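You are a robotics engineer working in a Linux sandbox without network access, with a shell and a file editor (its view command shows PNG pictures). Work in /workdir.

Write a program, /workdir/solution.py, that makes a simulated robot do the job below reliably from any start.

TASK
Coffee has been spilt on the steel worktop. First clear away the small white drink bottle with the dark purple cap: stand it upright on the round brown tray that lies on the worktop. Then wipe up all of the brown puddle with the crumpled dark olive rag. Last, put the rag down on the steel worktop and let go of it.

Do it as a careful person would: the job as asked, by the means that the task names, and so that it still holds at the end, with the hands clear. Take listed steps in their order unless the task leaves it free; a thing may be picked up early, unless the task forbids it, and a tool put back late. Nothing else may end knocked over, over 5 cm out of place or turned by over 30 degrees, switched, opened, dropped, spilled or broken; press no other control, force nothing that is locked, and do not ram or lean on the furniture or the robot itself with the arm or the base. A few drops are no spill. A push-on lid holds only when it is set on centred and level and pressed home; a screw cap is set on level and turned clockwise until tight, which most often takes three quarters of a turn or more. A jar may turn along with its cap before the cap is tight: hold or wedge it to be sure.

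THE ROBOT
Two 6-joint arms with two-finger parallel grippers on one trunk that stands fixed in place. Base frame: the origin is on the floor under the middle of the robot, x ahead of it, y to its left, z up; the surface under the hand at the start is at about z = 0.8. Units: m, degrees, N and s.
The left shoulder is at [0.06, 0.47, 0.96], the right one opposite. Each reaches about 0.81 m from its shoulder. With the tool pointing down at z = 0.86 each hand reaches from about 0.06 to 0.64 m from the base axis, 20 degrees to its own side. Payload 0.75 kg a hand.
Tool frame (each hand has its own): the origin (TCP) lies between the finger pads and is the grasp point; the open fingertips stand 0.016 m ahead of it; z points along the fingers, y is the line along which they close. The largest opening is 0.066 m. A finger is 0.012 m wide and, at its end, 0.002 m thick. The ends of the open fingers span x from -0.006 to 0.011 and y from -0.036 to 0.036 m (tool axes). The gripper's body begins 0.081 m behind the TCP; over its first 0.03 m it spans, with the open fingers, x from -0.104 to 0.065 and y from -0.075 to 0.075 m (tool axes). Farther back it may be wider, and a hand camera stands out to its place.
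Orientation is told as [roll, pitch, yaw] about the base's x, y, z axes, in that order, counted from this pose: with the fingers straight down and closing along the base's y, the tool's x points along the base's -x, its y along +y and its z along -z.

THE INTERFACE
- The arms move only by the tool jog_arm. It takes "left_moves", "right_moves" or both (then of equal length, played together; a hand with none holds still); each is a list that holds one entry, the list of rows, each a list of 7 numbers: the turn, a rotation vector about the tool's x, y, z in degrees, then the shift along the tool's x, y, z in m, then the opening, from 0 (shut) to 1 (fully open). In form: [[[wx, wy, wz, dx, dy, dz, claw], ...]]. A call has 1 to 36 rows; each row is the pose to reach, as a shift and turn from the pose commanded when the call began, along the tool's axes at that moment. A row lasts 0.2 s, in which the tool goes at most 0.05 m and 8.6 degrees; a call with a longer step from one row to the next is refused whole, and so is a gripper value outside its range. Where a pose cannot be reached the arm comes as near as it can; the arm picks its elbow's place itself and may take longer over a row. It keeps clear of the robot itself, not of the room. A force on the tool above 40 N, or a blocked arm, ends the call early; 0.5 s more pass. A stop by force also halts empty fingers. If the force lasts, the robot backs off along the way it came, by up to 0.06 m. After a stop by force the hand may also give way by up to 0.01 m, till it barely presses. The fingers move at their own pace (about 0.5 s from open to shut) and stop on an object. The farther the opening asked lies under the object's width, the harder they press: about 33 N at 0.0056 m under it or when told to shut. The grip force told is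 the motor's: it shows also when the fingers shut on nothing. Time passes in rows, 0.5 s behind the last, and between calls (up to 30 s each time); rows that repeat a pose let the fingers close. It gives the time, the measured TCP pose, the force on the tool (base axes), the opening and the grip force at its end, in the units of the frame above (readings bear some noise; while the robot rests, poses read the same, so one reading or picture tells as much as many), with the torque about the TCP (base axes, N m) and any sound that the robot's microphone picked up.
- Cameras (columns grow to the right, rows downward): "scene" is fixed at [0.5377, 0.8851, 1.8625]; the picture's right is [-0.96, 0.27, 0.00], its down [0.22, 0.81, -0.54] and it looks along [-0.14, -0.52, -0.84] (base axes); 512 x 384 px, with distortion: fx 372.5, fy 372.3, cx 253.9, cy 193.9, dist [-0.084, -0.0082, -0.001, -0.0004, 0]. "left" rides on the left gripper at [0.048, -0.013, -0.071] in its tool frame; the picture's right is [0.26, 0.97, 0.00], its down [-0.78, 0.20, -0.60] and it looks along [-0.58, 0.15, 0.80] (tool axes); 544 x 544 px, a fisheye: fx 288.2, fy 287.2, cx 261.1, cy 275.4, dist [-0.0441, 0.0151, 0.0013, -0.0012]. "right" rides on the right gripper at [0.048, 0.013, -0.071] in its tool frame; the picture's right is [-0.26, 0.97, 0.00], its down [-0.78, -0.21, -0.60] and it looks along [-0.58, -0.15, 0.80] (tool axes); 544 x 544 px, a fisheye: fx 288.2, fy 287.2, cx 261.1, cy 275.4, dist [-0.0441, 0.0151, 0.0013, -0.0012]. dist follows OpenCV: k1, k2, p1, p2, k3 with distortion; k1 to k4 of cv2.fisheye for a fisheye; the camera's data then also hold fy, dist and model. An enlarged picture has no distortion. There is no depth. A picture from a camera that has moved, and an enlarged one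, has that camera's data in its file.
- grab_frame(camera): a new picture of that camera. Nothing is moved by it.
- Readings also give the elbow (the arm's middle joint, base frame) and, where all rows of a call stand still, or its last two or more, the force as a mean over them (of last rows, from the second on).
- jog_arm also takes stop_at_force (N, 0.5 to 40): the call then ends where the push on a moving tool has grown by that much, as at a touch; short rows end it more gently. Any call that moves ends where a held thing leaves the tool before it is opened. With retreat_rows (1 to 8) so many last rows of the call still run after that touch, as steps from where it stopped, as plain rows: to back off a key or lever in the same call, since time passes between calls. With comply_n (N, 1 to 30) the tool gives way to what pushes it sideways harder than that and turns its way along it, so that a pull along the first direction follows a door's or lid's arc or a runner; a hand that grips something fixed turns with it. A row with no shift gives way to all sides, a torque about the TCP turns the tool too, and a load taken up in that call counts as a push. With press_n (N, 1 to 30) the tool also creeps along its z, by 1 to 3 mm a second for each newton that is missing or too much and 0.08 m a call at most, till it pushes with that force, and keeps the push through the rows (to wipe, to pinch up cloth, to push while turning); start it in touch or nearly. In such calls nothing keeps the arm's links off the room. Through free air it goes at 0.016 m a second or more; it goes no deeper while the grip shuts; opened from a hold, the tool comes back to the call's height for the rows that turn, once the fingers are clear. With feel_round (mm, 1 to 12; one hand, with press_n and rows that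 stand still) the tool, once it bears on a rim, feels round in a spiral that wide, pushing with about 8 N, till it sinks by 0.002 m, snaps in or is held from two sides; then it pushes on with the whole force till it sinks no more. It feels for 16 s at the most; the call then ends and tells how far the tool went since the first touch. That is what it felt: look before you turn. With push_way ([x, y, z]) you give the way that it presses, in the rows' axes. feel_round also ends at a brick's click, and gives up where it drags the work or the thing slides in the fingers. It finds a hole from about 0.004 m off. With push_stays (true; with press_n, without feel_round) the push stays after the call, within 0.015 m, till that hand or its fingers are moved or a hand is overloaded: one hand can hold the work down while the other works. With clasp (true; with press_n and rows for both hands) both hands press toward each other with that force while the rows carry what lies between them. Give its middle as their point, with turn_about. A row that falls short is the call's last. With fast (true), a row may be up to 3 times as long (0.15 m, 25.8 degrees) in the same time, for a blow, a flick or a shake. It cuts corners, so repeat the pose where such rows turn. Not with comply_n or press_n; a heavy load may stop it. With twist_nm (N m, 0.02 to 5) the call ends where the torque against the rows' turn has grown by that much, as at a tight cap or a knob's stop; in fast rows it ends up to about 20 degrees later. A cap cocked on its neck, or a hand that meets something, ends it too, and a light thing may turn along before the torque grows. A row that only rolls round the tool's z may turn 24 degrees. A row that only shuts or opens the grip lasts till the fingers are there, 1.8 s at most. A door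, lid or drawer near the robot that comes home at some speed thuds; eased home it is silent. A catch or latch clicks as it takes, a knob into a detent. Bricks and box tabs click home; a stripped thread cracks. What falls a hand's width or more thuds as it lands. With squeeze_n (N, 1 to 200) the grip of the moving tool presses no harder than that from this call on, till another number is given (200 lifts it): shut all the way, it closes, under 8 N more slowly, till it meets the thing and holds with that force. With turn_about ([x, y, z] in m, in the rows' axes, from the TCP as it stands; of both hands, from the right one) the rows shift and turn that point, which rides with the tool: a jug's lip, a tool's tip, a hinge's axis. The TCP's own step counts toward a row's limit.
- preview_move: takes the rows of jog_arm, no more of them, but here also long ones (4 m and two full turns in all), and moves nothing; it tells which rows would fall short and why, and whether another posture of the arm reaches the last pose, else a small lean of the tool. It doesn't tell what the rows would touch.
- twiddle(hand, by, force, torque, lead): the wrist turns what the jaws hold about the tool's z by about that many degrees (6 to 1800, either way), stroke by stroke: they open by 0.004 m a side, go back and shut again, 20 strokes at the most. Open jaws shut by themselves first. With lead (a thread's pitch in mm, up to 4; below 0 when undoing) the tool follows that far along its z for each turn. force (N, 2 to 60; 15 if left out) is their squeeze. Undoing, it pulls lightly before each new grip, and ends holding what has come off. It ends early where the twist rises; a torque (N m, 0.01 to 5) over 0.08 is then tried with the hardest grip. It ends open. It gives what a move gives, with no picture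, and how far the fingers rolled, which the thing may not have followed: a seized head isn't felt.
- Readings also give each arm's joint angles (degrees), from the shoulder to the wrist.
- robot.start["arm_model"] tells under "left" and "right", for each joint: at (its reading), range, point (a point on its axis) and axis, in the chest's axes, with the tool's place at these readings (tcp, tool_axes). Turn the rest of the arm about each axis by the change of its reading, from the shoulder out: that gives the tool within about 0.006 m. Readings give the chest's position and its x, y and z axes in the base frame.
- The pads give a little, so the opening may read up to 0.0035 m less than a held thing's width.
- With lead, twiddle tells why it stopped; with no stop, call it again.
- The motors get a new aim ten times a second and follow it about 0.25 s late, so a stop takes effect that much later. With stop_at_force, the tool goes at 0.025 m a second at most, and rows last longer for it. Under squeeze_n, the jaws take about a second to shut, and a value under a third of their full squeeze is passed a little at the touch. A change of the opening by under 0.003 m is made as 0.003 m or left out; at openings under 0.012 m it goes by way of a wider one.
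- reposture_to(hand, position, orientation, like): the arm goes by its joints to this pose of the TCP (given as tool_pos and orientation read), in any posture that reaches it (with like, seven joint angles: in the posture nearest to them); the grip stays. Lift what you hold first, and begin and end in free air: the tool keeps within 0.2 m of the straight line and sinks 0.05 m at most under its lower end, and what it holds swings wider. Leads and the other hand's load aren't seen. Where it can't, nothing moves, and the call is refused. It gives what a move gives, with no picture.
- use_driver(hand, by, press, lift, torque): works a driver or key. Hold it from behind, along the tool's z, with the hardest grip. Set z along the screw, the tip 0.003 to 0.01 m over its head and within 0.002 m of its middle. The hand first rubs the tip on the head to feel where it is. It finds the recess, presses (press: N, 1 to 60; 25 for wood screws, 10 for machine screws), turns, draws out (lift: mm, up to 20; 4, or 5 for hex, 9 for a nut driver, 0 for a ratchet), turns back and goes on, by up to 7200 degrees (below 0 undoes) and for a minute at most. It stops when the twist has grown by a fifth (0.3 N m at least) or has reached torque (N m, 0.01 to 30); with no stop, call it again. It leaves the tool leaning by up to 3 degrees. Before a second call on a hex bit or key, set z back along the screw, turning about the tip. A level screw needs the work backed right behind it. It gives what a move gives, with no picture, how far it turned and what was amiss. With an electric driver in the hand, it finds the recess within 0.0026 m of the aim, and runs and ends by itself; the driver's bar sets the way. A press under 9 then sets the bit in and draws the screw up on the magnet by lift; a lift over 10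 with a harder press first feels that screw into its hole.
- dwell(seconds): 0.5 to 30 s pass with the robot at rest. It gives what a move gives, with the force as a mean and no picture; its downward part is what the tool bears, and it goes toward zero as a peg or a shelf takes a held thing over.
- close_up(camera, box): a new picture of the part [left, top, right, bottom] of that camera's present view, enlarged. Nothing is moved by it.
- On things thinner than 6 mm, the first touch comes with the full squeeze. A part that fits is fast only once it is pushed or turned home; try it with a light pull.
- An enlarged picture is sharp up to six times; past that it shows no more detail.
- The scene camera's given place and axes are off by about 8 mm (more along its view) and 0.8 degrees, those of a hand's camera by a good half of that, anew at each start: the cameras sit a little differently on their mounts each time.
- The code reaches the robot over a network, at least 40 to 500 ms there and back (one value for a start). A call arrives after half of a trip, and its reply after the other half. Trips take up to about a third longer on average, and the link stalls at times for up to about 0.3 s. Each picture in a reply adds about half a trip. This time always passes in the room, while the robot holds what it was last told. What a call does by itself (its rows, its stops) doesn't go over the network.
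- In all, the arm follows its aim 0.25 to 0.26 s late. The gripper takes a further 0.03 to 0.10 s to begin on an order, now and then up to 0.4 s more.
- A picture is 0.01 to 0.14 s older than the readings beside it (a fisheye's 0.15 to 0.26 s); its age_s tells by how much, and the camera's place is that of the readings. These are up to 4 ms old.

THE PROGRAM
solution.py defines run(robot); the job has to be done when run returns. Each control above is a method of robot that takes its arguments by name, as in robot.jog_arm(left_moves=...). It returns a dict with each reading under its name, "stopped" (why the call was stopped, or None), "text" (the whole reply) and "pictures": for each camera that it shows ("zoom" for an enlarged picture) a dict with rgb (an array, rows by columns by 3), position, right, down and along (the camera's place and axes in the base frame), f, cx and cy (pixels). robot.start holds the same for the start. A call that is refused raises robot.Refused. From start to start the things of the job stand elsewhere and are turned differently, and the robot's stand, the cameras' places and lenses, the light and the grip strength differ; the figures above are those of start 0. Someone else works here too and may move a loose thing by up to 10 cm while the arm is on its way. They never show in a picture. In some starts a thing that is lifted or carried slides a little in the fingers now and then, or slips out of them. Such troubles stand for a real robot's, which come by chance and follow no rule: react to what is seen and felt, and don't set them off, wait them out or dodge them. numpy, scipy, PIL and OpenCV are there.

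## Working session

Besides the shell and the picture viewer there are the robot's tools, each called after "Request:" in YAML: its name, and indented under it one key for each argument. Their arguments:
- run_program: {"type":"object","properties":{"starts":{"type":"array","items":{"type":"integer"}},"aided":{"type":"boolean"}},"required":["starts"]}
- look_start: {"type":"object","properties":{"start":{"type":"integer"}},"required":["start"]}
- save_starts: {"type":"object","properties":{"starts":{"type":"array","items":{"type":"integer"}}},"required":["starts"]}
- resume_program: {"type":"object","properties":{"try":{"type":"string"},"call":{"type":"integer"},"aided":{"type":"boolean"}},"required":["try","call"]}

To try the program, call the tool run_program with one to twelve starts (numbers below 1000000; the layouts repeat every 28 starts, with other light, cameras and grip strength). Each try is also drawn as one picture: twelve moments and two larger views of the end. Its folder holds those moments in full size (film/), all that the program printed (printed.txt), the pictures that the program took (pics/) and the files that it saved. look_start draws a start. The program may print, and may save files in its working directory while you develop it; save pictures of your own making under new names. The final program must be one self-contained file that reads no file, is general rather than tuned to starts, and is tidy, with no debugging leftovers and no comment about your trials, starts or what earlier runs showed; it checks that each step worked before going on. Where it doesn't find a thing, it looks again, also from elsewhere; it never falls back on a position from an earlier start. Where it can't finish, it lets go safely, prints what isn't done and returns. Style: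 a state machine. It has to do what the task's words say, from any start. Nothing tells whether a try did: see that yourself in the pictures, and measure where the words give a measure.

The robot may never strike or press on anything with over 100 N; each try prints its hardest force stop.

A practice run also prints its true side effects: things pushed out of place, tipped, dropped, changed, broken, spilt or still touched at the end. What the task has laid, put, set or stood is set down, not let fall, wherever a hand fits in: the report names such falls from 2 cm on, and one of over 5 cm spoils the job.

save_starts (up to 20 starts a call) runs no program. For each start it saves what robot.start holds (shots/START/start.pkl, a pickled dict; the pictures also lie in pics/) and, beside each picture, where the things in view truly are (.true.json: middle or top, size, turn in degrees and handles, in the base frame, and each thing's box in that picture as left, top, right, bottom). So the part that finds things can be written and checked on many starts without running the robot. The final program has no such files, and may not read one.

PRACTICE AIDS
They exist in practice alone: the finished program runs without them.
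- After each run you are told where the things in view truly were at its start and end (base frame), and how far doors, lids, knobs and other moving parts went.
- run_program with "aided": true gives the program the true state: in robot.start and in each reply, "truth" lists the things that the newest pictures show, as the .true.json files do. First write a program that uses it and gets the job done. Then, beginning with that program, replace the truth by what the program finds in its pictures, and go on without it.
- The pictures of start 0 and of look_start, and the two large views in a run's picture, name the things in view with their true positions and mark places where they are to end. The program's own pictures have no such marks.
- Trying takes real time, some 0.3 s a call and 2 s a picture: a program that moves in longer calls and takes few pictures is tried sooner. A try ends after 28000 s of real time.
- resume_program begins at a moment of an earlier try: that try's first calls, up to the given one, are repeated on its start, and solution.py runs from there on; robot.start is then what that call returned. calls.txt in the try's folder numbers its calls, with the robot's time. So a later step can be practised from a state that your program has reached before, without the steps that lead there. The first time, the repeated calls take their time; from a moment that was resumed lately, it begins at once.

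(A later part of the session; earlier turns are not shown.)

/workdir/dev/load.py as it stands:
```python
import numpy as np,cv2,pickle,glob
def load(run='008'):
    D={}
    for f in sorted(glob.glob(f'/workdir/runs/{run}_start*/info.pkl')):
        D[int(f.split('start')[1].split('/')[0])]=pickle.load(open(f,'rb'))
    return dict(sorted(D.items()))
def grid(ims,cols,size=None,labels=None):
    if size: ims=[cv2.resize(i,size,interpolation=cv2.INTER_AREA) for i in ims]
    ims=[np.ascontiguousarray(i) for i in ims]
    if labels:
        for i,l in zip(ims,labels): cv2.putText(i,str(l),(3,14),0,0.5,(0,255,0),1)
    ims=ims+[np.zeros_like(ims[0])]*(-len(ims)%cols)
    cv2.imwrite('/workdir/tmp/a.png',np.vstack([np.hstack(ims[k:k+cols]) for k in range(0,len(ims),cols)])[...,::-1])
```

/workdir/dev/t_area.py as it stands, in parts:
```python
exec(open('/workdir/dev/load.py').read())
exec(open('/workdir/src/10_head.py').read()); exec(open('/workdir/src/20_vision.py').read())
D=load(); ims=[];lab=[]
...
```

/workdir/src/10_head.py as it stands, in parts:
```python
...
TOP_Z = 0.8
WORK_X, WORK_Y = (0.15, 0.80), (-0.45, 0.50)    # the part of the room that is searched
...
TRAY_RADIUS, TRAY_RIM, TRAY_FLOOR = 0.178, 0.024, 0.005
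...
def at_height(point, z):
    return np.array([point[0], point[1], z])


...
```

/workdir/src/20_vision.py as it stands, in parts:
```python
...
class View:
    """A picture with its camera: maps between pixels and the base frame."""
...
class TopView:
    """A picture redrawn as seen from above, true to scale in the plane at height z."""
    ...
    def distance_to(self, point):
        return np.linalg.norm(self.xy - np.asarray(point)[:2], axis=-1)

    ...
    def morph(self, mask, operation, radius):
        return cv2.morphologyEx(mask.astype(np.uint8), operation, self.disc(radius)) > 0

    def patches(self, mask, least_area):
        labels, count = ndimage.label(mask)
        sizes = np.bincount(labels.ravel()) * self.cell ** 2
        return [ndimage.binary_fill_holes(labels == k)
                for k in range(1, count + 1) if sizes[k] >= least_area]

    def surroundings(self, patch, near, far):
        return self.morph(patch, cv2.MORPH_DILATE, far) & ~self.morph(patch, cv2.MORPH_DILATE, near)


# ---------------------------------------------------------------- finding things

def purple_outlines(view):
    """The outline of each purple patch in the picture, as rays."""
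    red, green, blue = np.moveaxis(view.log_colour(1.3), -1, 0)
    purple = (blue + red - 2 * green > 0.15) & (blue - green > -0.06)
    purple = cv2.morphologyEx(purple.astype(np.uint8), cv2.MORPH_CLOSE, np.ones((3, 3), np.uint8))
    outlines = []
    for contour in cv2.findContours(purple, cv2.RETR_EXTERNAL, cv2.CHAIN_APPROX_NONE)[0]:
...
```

View /workdir/tmp/a.png

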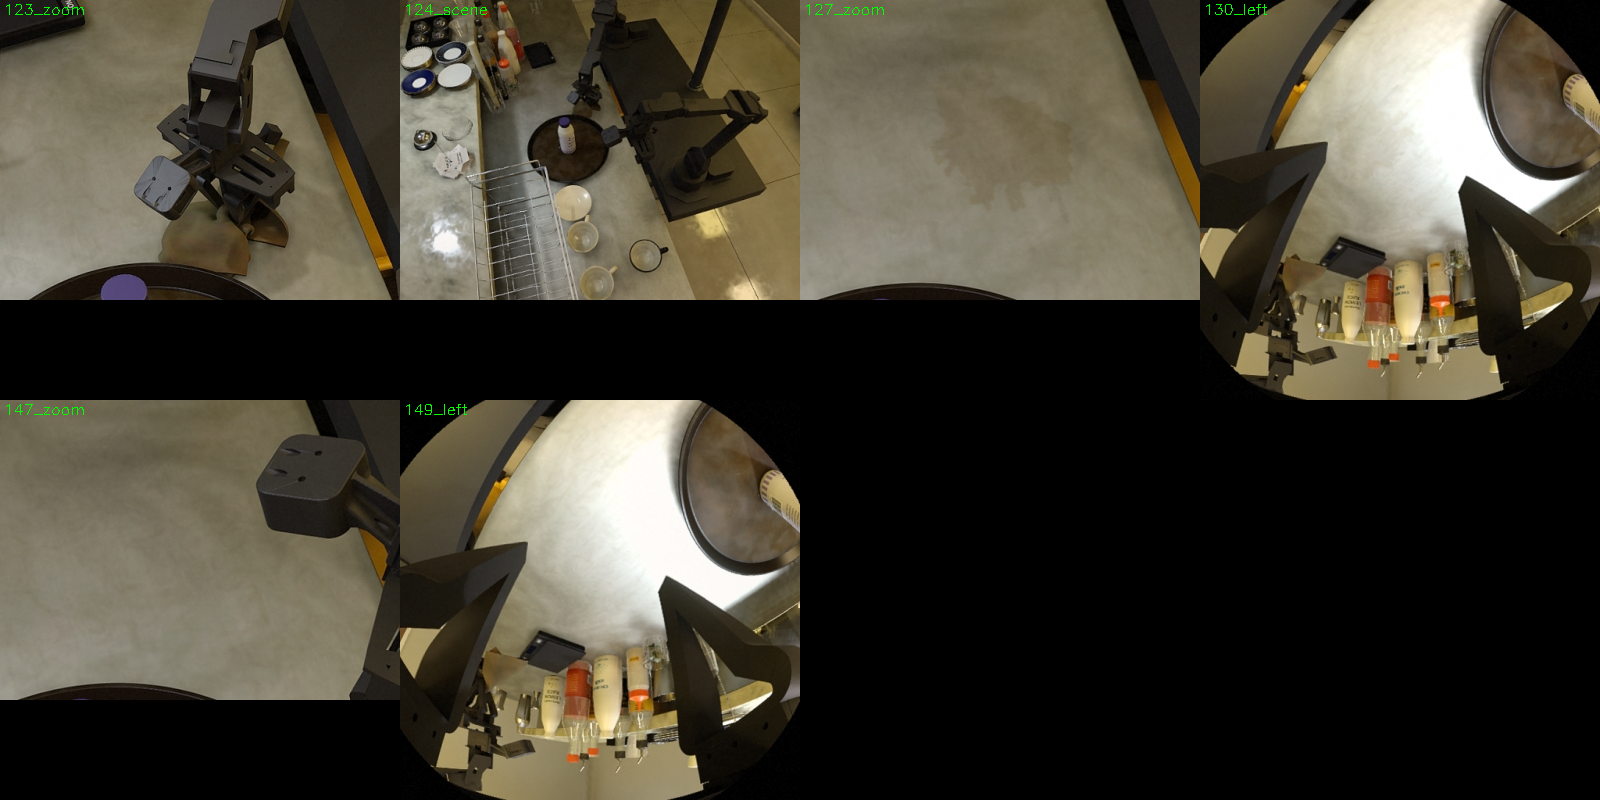

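```bash
cd /workdir && python3 - <<'EOF'
s=open('src/20_vision.py').read()
s=s.replace('''    def patches(self, mask, least_area):
        labels, count = ndimage.label(mask)
        sizes = np.bincount(labels.ravel()) * self.cell ** 2
        return [ndimage.binary_fill_holes(labels == k)
                for k in range(1, count + 1) if sizes[k] >= least_area]

    def surroundings(self, patch, near, far):
        return self.morph(patch, cv2.MORPH_DILATE, far) & ~self.morph(patch, cv2.MORPH_DILATE, near)
''','''    def patches(self, mask, least_area):
        labels, count = ndimage.label(mask)
        sizes = np.bincount(labels.ravel()) * self.cell ** 2
        return [ndimage.binary_fill_holes(labels == k)
                for k in range(1, count + 1) if sizes[k] >= least_area]

    def surroundings(self, patch, near, far):
        distance = ndimage.distance_transform_edt(~patch) * self.cell
        return (distance > near) & (distance <= far)

    def excess(self, channel, width):
        """How far the channel rises over its level nearby, for things narrower than the width."""
        size = int(width / self.cell) | 1
        known = np.where(self.seen, channel, np.inf)
        level = ndimage.minimum_filter(ndimage.median_filter(known, 5), size)
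        level = ndimage.maximum_filter(np.where(np.isfinite(level), level, -np.inf), size)
        return np.where(self.seen & np.isfinite(level), channel - level, 0.0)
''')
s+='''

class Patch:
    """Something that lies on the worktop, as a top view shows it."""

    def __init__(self, top, mask):
        self.points = top.xy[mask]
        self.area = len(self.points) * top.cell ** 2
        self.middle = at_height(self.points.mean(0), TOP_Z)
        self.depth = ndimage.distance_transform_edt(mask)[mask] * top.cell
        self.whole = bool(top.seen[top.surroundings(mask, 0.0, 0.012)].mean() > 0.97)
        around = top.surroundings(mask, 0.012, 0.03) & top.seen
        self.redness, self.yellowness, self.light = (
            np.median(channel[mask & top.seen]) - (np.median(channel[around]) if around.any() else np.inf)
            for channel in (top.redness, top.yellowness, top.light))
        paler = top.yellowness[around] < np.median(top.yellowness[mask & top.seen]) - self.yellowness / 2
        self.enclosed = paler.sum() / max(around.sum(), 1)


def worktop_patches(view, z, tray, keep):
    """The coloured patches on the steel, apart from the tray."""
    top = TopView(view, z, 0.003)
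    top.seen &= top.distance_to(tray) > TRAY_RADIUS
    mask = keep(top.excess(top.redness, 0.18), top.excess(top.yellowness, 0.18), top.excess(-top.light, 0.18))
    mask = top.morph(top.morph(mask, cv2.MORPH_CLOSE, 0.003), cv2.MORPH_OPEN, 0.004)
    return [Patch(top, patch) for patch in top.patches(mask, 1e-4)]
'''
open('src/20_vision.py','w').write(s)
EOF
cat > dev/t_area2.py <<'EOF'
exec(open('/workdir/dev/load.py').read())
exec(open('/workdir/src/10_head.py').read()); exec(open('/workdir/src/20_vision.py').read())
import time
D=load(); ims=[];lab=[]
for s in list(D)[:12]:
    for tag,c,p,t,r in D[s]:
        if c=='right':
            v=View(p,c); top=TopView(v,0.81,0.003)
            tr=[x for tg,cc,_,tt,_ in D[s] for x in tt if 'tray' in x['name']][-1]['centre']
            im=np.uint8(np.clip(np.exp(top.colour)-8,0,255)); im=(255*(im/255.)**0.7).astype(np.uint8); im[~top.seen]//=3
            t0=time.time()
            P=worktop_patches(v,0.81,tr,lambda r,y,d:(y>0.13)&(d>0.25))
            out=f'{s} {tag} {time.time()-t0:.1f}s '
            for q in P:
                ij=np.round((q.points-[WORK_X[0],WORK_Y[0]])/0.003).astype(int); m=np.zeros(im.shape[:2],np.uint8); m[ij[:,0],ij[:,1]]=1
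                cv2.drawContours(im,cv2.findContours(m,0,1)[0],-1,(255,0,0),1)
                if q.area>8e-4: out+=f'\n     {q.middle[:2].round(2)} A{q.area*1e4:.0f} d{q.depth.max():.3f} r{q.redness:.2f} y{q.yellowness:.2f} l{q.light:.2f} e{q.enclosed:.2f} {q.whole}'
            if s in (1,7,13,15): print(out)
            ims.append(im[::-1,::-1][:,90:]); lab.append(f'{s} {tag}')
grid(ims,6,None,lab)
EOF
python3 dev/t_area2.py
```

```text
1 area 0.2s 
     [ 0.16 -0.03] A15 d0.012 r0.02 y0.05 l0.68 e0.58 False
     [ 0.22 -0.16] A44 d0.021 r0.10 y0.18 l-0.92 e0.64 False
     [ 0.38 -0.15] A56 d0.028 r0.35 y0.72 l-0.90 e1.00 False
     [ 0.48 -0.42] A10 d0.009 r0.09 y0.18 l-1.84 e0.90 True
     [ 0.59 -0.11] A185 d0.057 r0.10 y0.37 l-1.02 e1.00 False
     [0.73 0.26] A124 d0.033 r0.16 y0.40 l-1.15 e0.84 False
     [ 0.79 -0.03] A71 d0.033 r0.05 y0.17 l-0.60 e0.98 False
1 rag0.17 0.1s 
     [ 0.59 -0.12] A176 d0.055 r0.10 y0.32 l-0.97 e1.00 False
     [ 0.74 -0.32] A104 d0.036 r0.08 y0.25 l-0.36 e0.59 False
     [ 0.78 -0.02] A94 d0.041 r0.07 y0.20 l-0.99 e0.94 False
1 rag0.07 0.1s 
     [ 0.59 -0.12] A166 d0.044 r0.09 y0.33 l-0.91 e1.00 False
     [ 0.78 -0.02] A91 d0.042 r0.06 y0.19 l-0.87 e0.92 False
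7 area 0.1s 
     [0.16 0.02] A33 d0.018 r0.03 y0.04 l0.48 e0.51 False
     [ 0.2  -0.07] A26 d0.015 r0.09 y0.21 l-0.04 e0.94 True
     [ 0.21 -0.17] A9 d0.008 r0.02 y0.07 l-0.27 e0.73 True
     [ 0.33 -0.16] A63 d0.035 r0.31 y0.59 l-0.82 e1.00 True
     [ 0.44 -0.43] A9 d0.013 r0.06 y0.15 l-1.63 e0.94 True
     [ 0.54 -0.12] A187 d0.056 r0.09 y0.32 l-1.05 e1.00 False
     [ 0.65 -0.42] A54 d0.030 r0.13 y0.25 l-0.50 e0.65 False
     [0.66 0.2 ] A30 d0.013 r0.14 y0.37 l-1.43 e0.92 False
     [0.76 0.11] A402 d0.078 r0.08 y0.23 l-0.64 e0.89 False
7 rag0.17 0.1s 
     [ 0.53 -0.13] A179 d0.054 r0.08 y0.28 l-1.00 e1.00 False
     [ 0.69 -0.36] A68 d0.016 r0.09 y0.21 l-0.35 e0.68 False
     [ 0.78 -0.08] A28 d0.030 r0.02 y0.06 l-0.12 e0.76 True
7 rag0.07 0.1s 
     [ 0.54 -0.12] A160 d0.045 r0.09 y0.32 l-0.89 e0.93 False
     [ 0.77 -0.1 ] A10 d0.011 r0.03 y0.09 l-0.12 e0.91 False
13 area 0.1s 
     [ 0.17 -0.04] A31 d0.012 r0.01 y0.04 l0.20 e0.54 False
     [ 0.23 -0.16] A43 d0.021 r0.12 y0.18 l-0.96 e0.62 True
     [ 0.4  -0.11] A23 d0.015 r0.36 y0.71 l-0.99 e1.00 False
     [ 0.5  -0.39] A16 d0.009 r0.11 y0.21 l-1.92 e0.92 True
     [ 0.59 -0.05] A187 d0.054 r0.11 y0.36 l-1.06 e1.00 True
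     [ 0.68 -0.42] A22 d0.022 r1.10 y0.50 l-0.14 e0.70 True
     [0.74 0.31] A36 d0.015 r0.13 y0.24 l-0.87 e0.64 True
     [0.79 0.07] A122 d0.036 r0.07 y0.20 l-0.70 e0.96 False
13 rag0.17 0.1s 
     [ 0.59 -0.06] A168 d0.052 r0.10 y0.30 l-1.05 e1.00 False
     [ 0.73 -0.3 ] A14 d0.009 r0.04 y0.09 l-0.13 e0.55 True
     [ 0.76 -0.23] A75 d0.039 r0.11 y0.33 l-0.11 e0.74 False
     [0.78 0.05] A104 d0.041 r0.10 y0.28 l-1.19 e0.93 False
13 rag0.07 0.1s 
     [ 0.59 -0.07] A147 d0.042 r0.09 y0.34 l-0.98 e0.99 False
     [0.77 0.05] A128 d0.054 r0.10 y0.27 l-1.13 e0.85 False
15 area 0.2s 
     [ 0.2  -0.12] A38 d0.013 r0.07 y0.17 l-0.31 e0.95 False
     [ 0.32 -0.19] A61 d0.034 r0.32 y0.67 l-0.84 e1.00 True
     [ 0.53 -0.15] A178 d0.056 r0.09 y0.35 l-1.06 e1.00 False
     [ 0.64 -0.42] A43 d0.028 r0.09 y0.21 l-0.48 e0.59 True
     [ 0.76 -0.07] A78 d0.042 r0.04 y0.14 l-0.26 e0.64 True
15 rag0.17 0.1s 
     [ 0.53 -0.17] A166 d0.052 r0.09 y0.32 l-0.98 e1.00 False
     [ 0.69 -0.42] A43 d0.017 r0.02 y0.11 l-0.25 e0.59 True
     [ 0.69 -0.35] A16 d0.012 r0.08 y0.29 l-0.28 e0.73 True
     [ 0.77 -0.11] A30 d0.021 r0.03 y0.09 l-0.18 e0.68 True
15 rag0.07 0.1s 
     [ 0.53 -0.17] A142 d0.042 r0.09 y0.32 l-0.90 e0.98 False
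     [ 0.76 -0.11] A41 d0.026 r0.04 y0.12 l-0.22 e0.90 True
```

View /workdir/tmp/a.png

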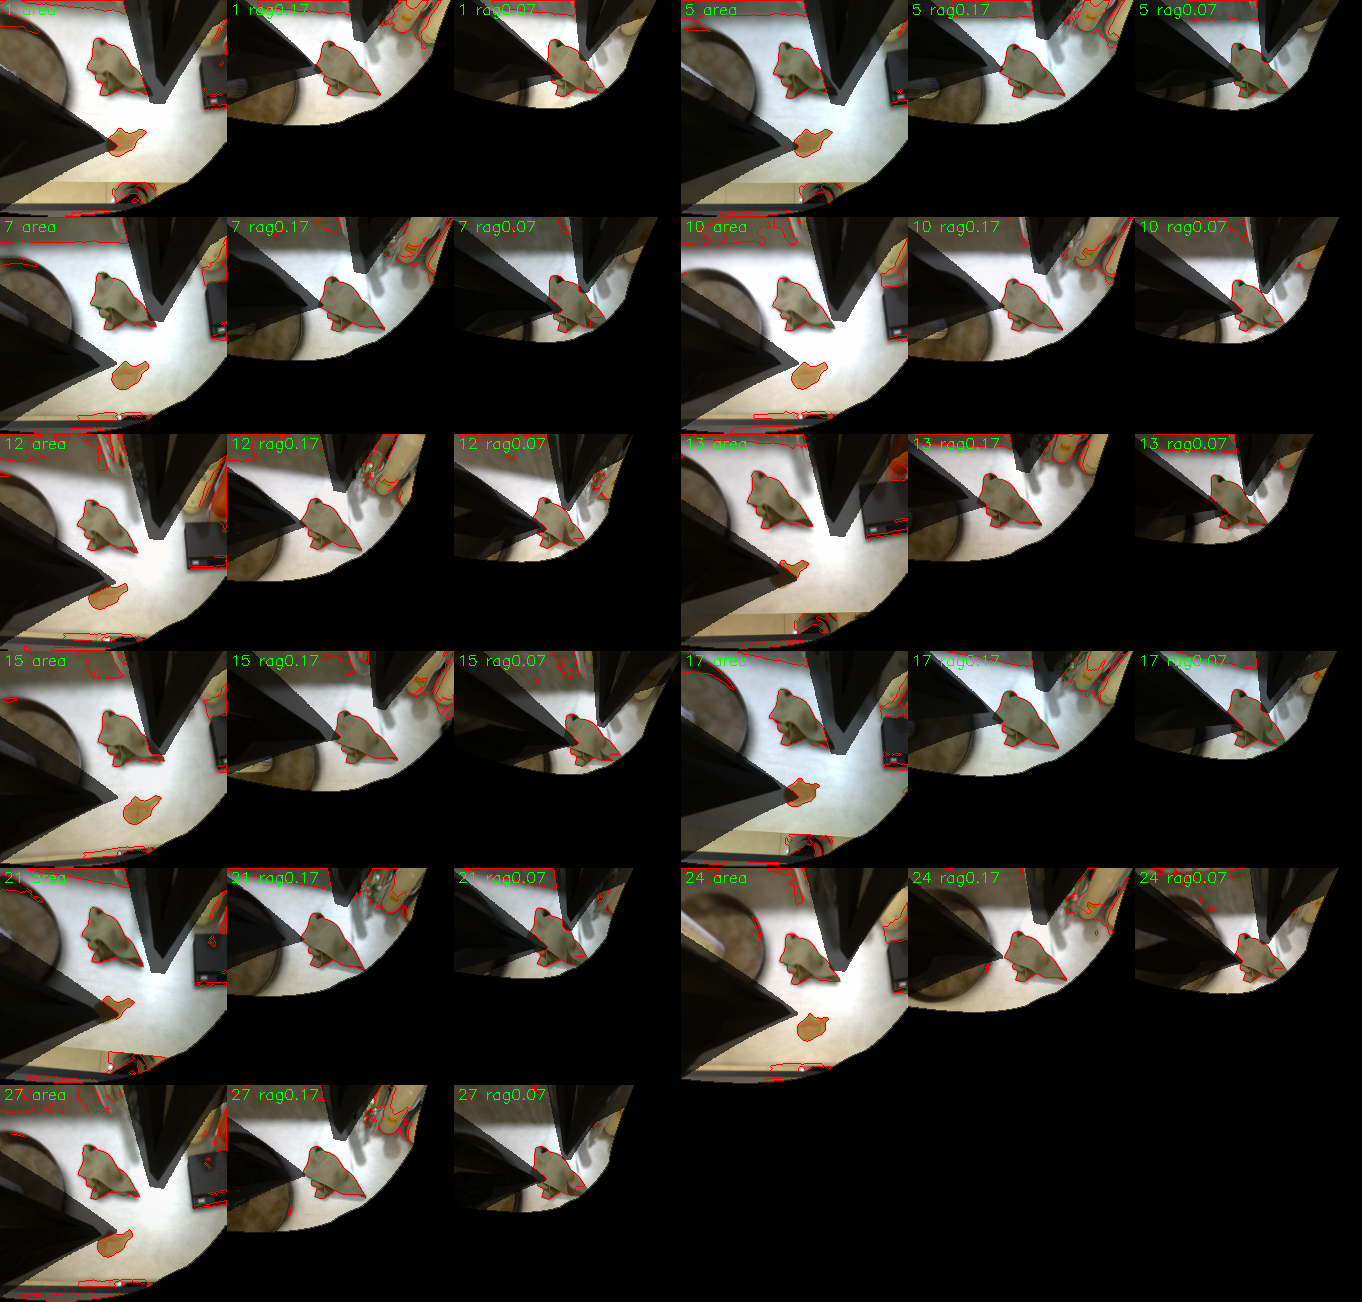

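```bash
cd /workdir && cat dev/e3.py dev/e4.py dev/e5.py; cut -c1-170 runs/006_start0/printed.txt | head -40;  cut -c1-170 runs/007_start0/printed.txt | head -40; python3 - <<'EOF'
import pickle,numpy as np
P=[pickle.load(open(f'/workdir/shots/{i}/start.pkl','rb')) for i in range(28)]
for h in('left','right'):
    a=np.array([p[h+'_tool_pos']+p[h+'_orientation'] for p in P]); print(h,a.min(0),a.max(0))
print(np.array([p['right_tool_pos']+p['right_orientation'] for p in P if p['right_tool_pos'][1]<-0.4]))
EOF
```

```text
def run(robot):
    b=B(robot)
    h='right'
    sc=Cam(robot.grab_frame(camera='scene')['pictures']['scene'])
    box=sc.box(0.22,0.62,-0.28,0.02,(0.8,0.9))
    def look():
        rep=b.note(robot.grab_frame(camera=h),'look')
        rep=b.note(robot.close_up(camera='scene',box=box),'zoom'); print('   truth',[x for x in rep['truth'] if 'rag' in x['name']])
    b.move('left',[0.30,0.30,1.1],att(-30,10))
    g=np.array([0.525,-0.11,0.816])
    R=att(azim(h,g),20)
    b.move(h,g-0.2*R[:,2],R); look()
    b.move(h,g-0.06*R[:,2],R); b.move(h,g-0.06*R[:,2],R); look()
    b.move(h,g-0.03*R[:,2],R)
    for k in range(10):
        b.note(robot.jog_arm(right_moves=[[[0,0,0,0,0,0.005,1]]])); b.say(h,'down')
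    look()
    b.grip(h,0,5); look()
    p=b.pose(h)[0]
    b.move(h,p+[0,0,0.17],step=0.02); look()
    pickle.dump(b.log,open('log.pkl','wb'))
def run(robot):
    b=B(robot); b.claw['right']=0
    h='right'
    sc=Cam(robot.grab_frame(camera='scene')['pictures']['scene'])
    box=sc.box(0.2,0.5,-0.30,0.02,(0.8,0.86))
    def look():
        rep=b.note(robot.grab_frame(camera=h),'look')
        rep=b.note(robot.close_up(camera='scene',box=box),'zoom'); print('   truth',[x for x in rep['truth'] if 'rag' in x['name']])
    b.move('left',[0.30,0.45,1.1],att(0,0))
    g=np.array([0.33,-0.27,0.96])
    R=att(azim(h,g),0)
    b.move(h,g,R); look()
    b.move(h,[*g[:2],0.86],R); 
    for k in range(12):
        z=b.pose(h)[0][2]
        b.note(robot.jog_arm(right_moves=[[[0,0,0,0,0,0.005,0]]])); b.say(h,'down')
        if k>2 and z-b.pose(h)[0][2]<0.001: break
    look()
    p=b.pose(h)[0]
    b.move(h,[0.33,-0.14,p[2]],R,step=0.015,press_n=4); look()
    p=b.pose(h)[0]
    b.move(h,[0.33,-0.03,p[2]],R,step=0.015,press_n=4); look()
    pickle.dump(b.log,open('log.pkl','wb'))
def run(robot):
    b=B(robot); b.claw['right']=0
    h='right'
    sc=Cam(robot.grab_frame(camera='scene')['pictures']['scene'])
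    box=sc.box(0.22,0.45,-0.28,0.0,(0.8,0.8))
    def inspect():
        p,R=b.pose(h)
        b.move(h,[p[0],p[1],1.0]); b.move(h,[0.33,-0.40,0.98])
        rep=b.note(robot.close_up(camera='scene',box=box),'zoom')
        b.move('left',[0.30,-0.02,1.02],att(-64,10))
        rep=b.note(robot.grab_frame(camera='left'),'look')
        b.move('left',[0.30,0.30,1.1],att(-40,10))
    inspect()
    g=np.array([0.33,-0.22,0.96]); R=att(azim(h,g),0)
    b.move(h,g,R); b.move(h,[*g[:2],0.85],R); b.move(h,[*g[:2],0.825],R,step=0.005)
    for x,y in ((0.29,-0.22),(0.29,-0.07),(0.33,-0.07),(0.33,-0.22),(0.37,-0.22),(0.37,-0.07)):
        p=b.pose(h)[0]
        b.move(h,[x,y,p[2]],R,step=0.015,press_n=4)
    inspect()
    pickle.dump(b.log,open('log.pkl','wb'))
 -> [0.3  0.45 1.1 ] t 80.4 [0.2999, 0.4483, 1.1003] [-0.9, -0.3, -0.1] F [2.6, -1.5, -0.9] op 0.0658 0.1 stop None
 -> [ 0.33 -0.27  0.96] t 83.0 [0.3305, -0.2653, 0.9657] [0.1, -1.9, 36.9] F [10.1, 8.6, -0.9] op 0.0123 29.9 stop None
   truth [{'name': 'wiping rag', 'centre': [0.329, -0.27, 0.938], 'corners': [[0.389, -0.236, 0.889], [0.329, -0.209, 0.916], [0.248, -0.283, 0.892], [0.312, -0.324, 0.92
 -> [ 0.33 -0.27  0.86] t 85.5 [0.33, -0.2707, 0.8691] [0.2, -1.1, 36.5] F [2.5, 2.0, 5.7] op 0.0123 29.9 stop None
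down t 86.5 [0.3304, -0.2708, 0.8649] [0.2, -0.9, 36.4] F [1.5, 3.1, 6.6] op 0.0123 30.1 stop None
down t 87.5 [0.3301, -0.2712, 0.8599] [0.2, -0.8, 36.4] F [1.4, 1.9, 6.5] op 0.0123 30.1 stop None
down t 88.5 [0.3306, -0.271, 0.8549] [0.2, -0.9, 36.4] F [1.5, 2.0, 5.6] op 0.0123 30.1 stop None
down t 89.4 [0.3308, -0.2707, 0.8501] [0.2, -0.8, 36.4] F [2.2, 2.2, 6.8] op 0.0123 30.0 stop None
down t 90.4 [0.3303, -0.271, 0.8452] [0.2, -0.9, 36.4] F [3.5, 1.6, 6.0] op 0.0123 29.9 stop None
down t 91.4 [0.3302, -0.2709, 0.8405] [0.2, -0.8, 36.4] F [2.6, 1.3, 6.6] op 0.0123 30.3 stop None
down t 92.4 [0.3305, -0.2707, 0.8354] [0.2, -0.9, 36.3] F [1.8, 1.1, 6.3] op 0.0123 29.5 stop None
down t 93.4 [0.3307, -0.2707, 0.8308] [0.2, -0.8, 36.3] F [1.0, 0.8, 6.8] op 0.0123 29.9 stop None
down t 94.4 [0.3314, -0.2702, 0.8275] [0.2, -1.2, 36.3] F [0.1, 0.8, 13.1] op 0.0123 30.4 stop None
down t 95.4 [0.3325, -0.2691, 0.826] [0.2, -1.6, 36.3] F [0.6, 1.4, 18.4] op 0.0123 29.7 stop None
down t 96.4 [0.3346, -0.2679, 0.825] [0.2, -2.3, 36.3] F [-1.6, -0.8, 26.3] op 0.0123 29.5 stop None
down t 97.4 [0.3362, -0.2665, 0.824] [0.2, -2.9, 36.2] F [-4.0, -1.7, 33.5] op 0.0123 30.1 stop None
   truth [{'name': 'wiping rag', 'centre': [0.337, -0.272, 0.813], 'corners': [[0.416, -0.234, 0.802], [0.343, -0.199, 0.802], [0.238, -0.298, 0.802], [0.314, -0.332, 0.8
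 -> [ 0.33  -0.14   0.824] t 100.8 [0.3278, -0.1485, 0.8257] [-0.4, 1.2, 36.2] F [-6.2, -11.7, 9.6] op 0.0123 30.5 stop None
   truth [{'name': 'wiping rag', 'centre': [0.332, -0.16, 0.814], 'corners': [[0.418, -0.133, 0.802], [0.353, -0.085, 0.802], [0.239, -0.247, 0.813], [0.239, -0.247, 0.81
 -> [ 0.33   -0.03    0.8257] t 104.0 [0.3305, -0.0295, 0.8265] [0.0, 0.4, 36.3] F [-8.1, -16.3, 8.5] op 0.0123 30.4 stop None
   truth [{'name': 'wiping rag', 'centre': [0.337, -0.042, 0.814], 'corners': [[0.422, -0.013, 0.802], [0.357, 0.034, 0.802], [0.245, -0.131, 0.813], [0.245, -0.131, 0.81
 -> [ 0.3305 -0.0288  1.    ] t 107.2 [0.3297, -0.0282, 0.9706] [-1.0, 3.2, 36.4] F [-0.3, -2.3, -7.6] op 0.0123 29.8 stop None
 -> [ 0.33 -0.4   0.98] t 110.6 [0.3298, -0.3959, 0.9836] [0.8, 2.1, 36.6] F [12.5, 3.0, 2.6] op 0.0123 30.3 stop None
 -> [ 0.3  -0.02  1.02] t 115.0 [0.2981, -0.0174, 1.0146] [0.7, -9.3, -63.8] F [-10.1, 21.9, -8.5] op 0.0658 0.1 stop None
 -> [0.3 0.3 1.1] t 118.4 [0.3056, 0.2947, 1.0962] [-0.4, -9.6, -40.6] F [10.1, -8.0, 5.2] op 0.0658 0.1 stop None
 -> [ 0.33 -0.22  0.96] t 120.4 [0.3285, -0.2262, 0.9637] [-0.5, -0.4, 42.4] F [-8.2, -8.2, -2.3] op 0.012 29.8 stop None
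 -> [ 0.33 -0.22  0.85] t 122.0 [0.3357, -0.2154, 0.8553] [-0.3, -0.9, 42.6] F [2.4, 1.1, 5.9] op 0.012 29.8 stop None
 -> [ 0.33  -0.22   0.825] t 124.2 [0.3295, -0.2172, 0.827] [0.1, -0.3, 42.9] F [1.1, 1.3, 11.2] op 0.012 29.6 stop None
 -> [ 0.29  -0.22   0.827] t 125.6 [0.2955, -0.2203, 0.8258] [0.1, -0.3, 42.8] F [10.9, 7.1, 7.8] op 0.012 29.8 stop None
 -> [ 0.29   -0.07    0.8258] t 128.5 [0.2855, -0.0748, 0.8266] [0.0, 0.1, 42.8] F [-6.2, -14.9, 9.7] op 0.0123 29.5 stop None
 -> [ 0.33   -0.07    0.8266] t 129.9 [0.3214, -0.064, 0.8265] [0.3, 0.2, 43.3] F [-11.5, -12.6, 7.8] op 0.0123 29.6 stop None
 -> [ 0.33   -0.22    0.8265] t 132.9 [0.3352, -0.2149, 0.8251] [0.1, 0.2, 42.8] F [7.2, 12.2, 10.0] op 0.0123 30.4 stop None
 -> [ 0.37   -0.22    0.8251] t 134.3 [0.366, -0.2243, 0.8256] [-0.1, -0.1, 42.7] F [-12.2, -6.4, 8.1] op 0.0123 30.1 stop None
 -> [ 0.37   -0.07    0.8256] t 137.3 [0.3772, -0.0764, 0.826] [-0.5, -0.2, 42.3] F [-8.4, -14.8, 8.8] op 0.0123 29.8 stop None
 -> [ 0.3772 -0.0764  1.    ] t 139.3 [0.3748, -0.0735, 0.9698] [-0.8, 3.0, 42.6] F [-0.5, 0.5, -8.6] op 0.0123 30.0 stop None
 -> [ 0.33 -0.4   0.98] t 142.2 [0.3331, -0.3976, 0.9861] [0.4, 1.6, 42.9] F [11.4, 4.3, 3.3] op 0.0123 30.3 stop None
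 -> [ 0.3  -0.02  1.02] t 145.6 [0.3011, -0.0162, 1.0239] [0.6, -10.3, -63.8] F [-10.5, 21.7, -9.7] op 0.0658 0.1 stop None
 -> [0.3 0.3 1.1] t 149.0 [0.3039, 0.2931, 1.0961] [-0.3, -9.6, -40.7] F [8.8, -8.3, 6.2] op 0.0658 0.0 stop None
left [ 0.2691  0.0873  1.0227  0.4     0.3    -0.1   ] [0.3749 0.2272 1.1324 0.7    0.6    0.    ]
right [ 0.2625 -0.7105  1.0158 -0.7     0.2    -0.1   ] [ 0.3678 -0.0569  1.0971  1.2     1.8     0.2   ]
[[ 0.3541 -0.6827  1.0158  1.2     1.8     0.    ]
 [ 0.3333 -0.7105  1.0568  1.2     1.5    -0.1   ]]
```

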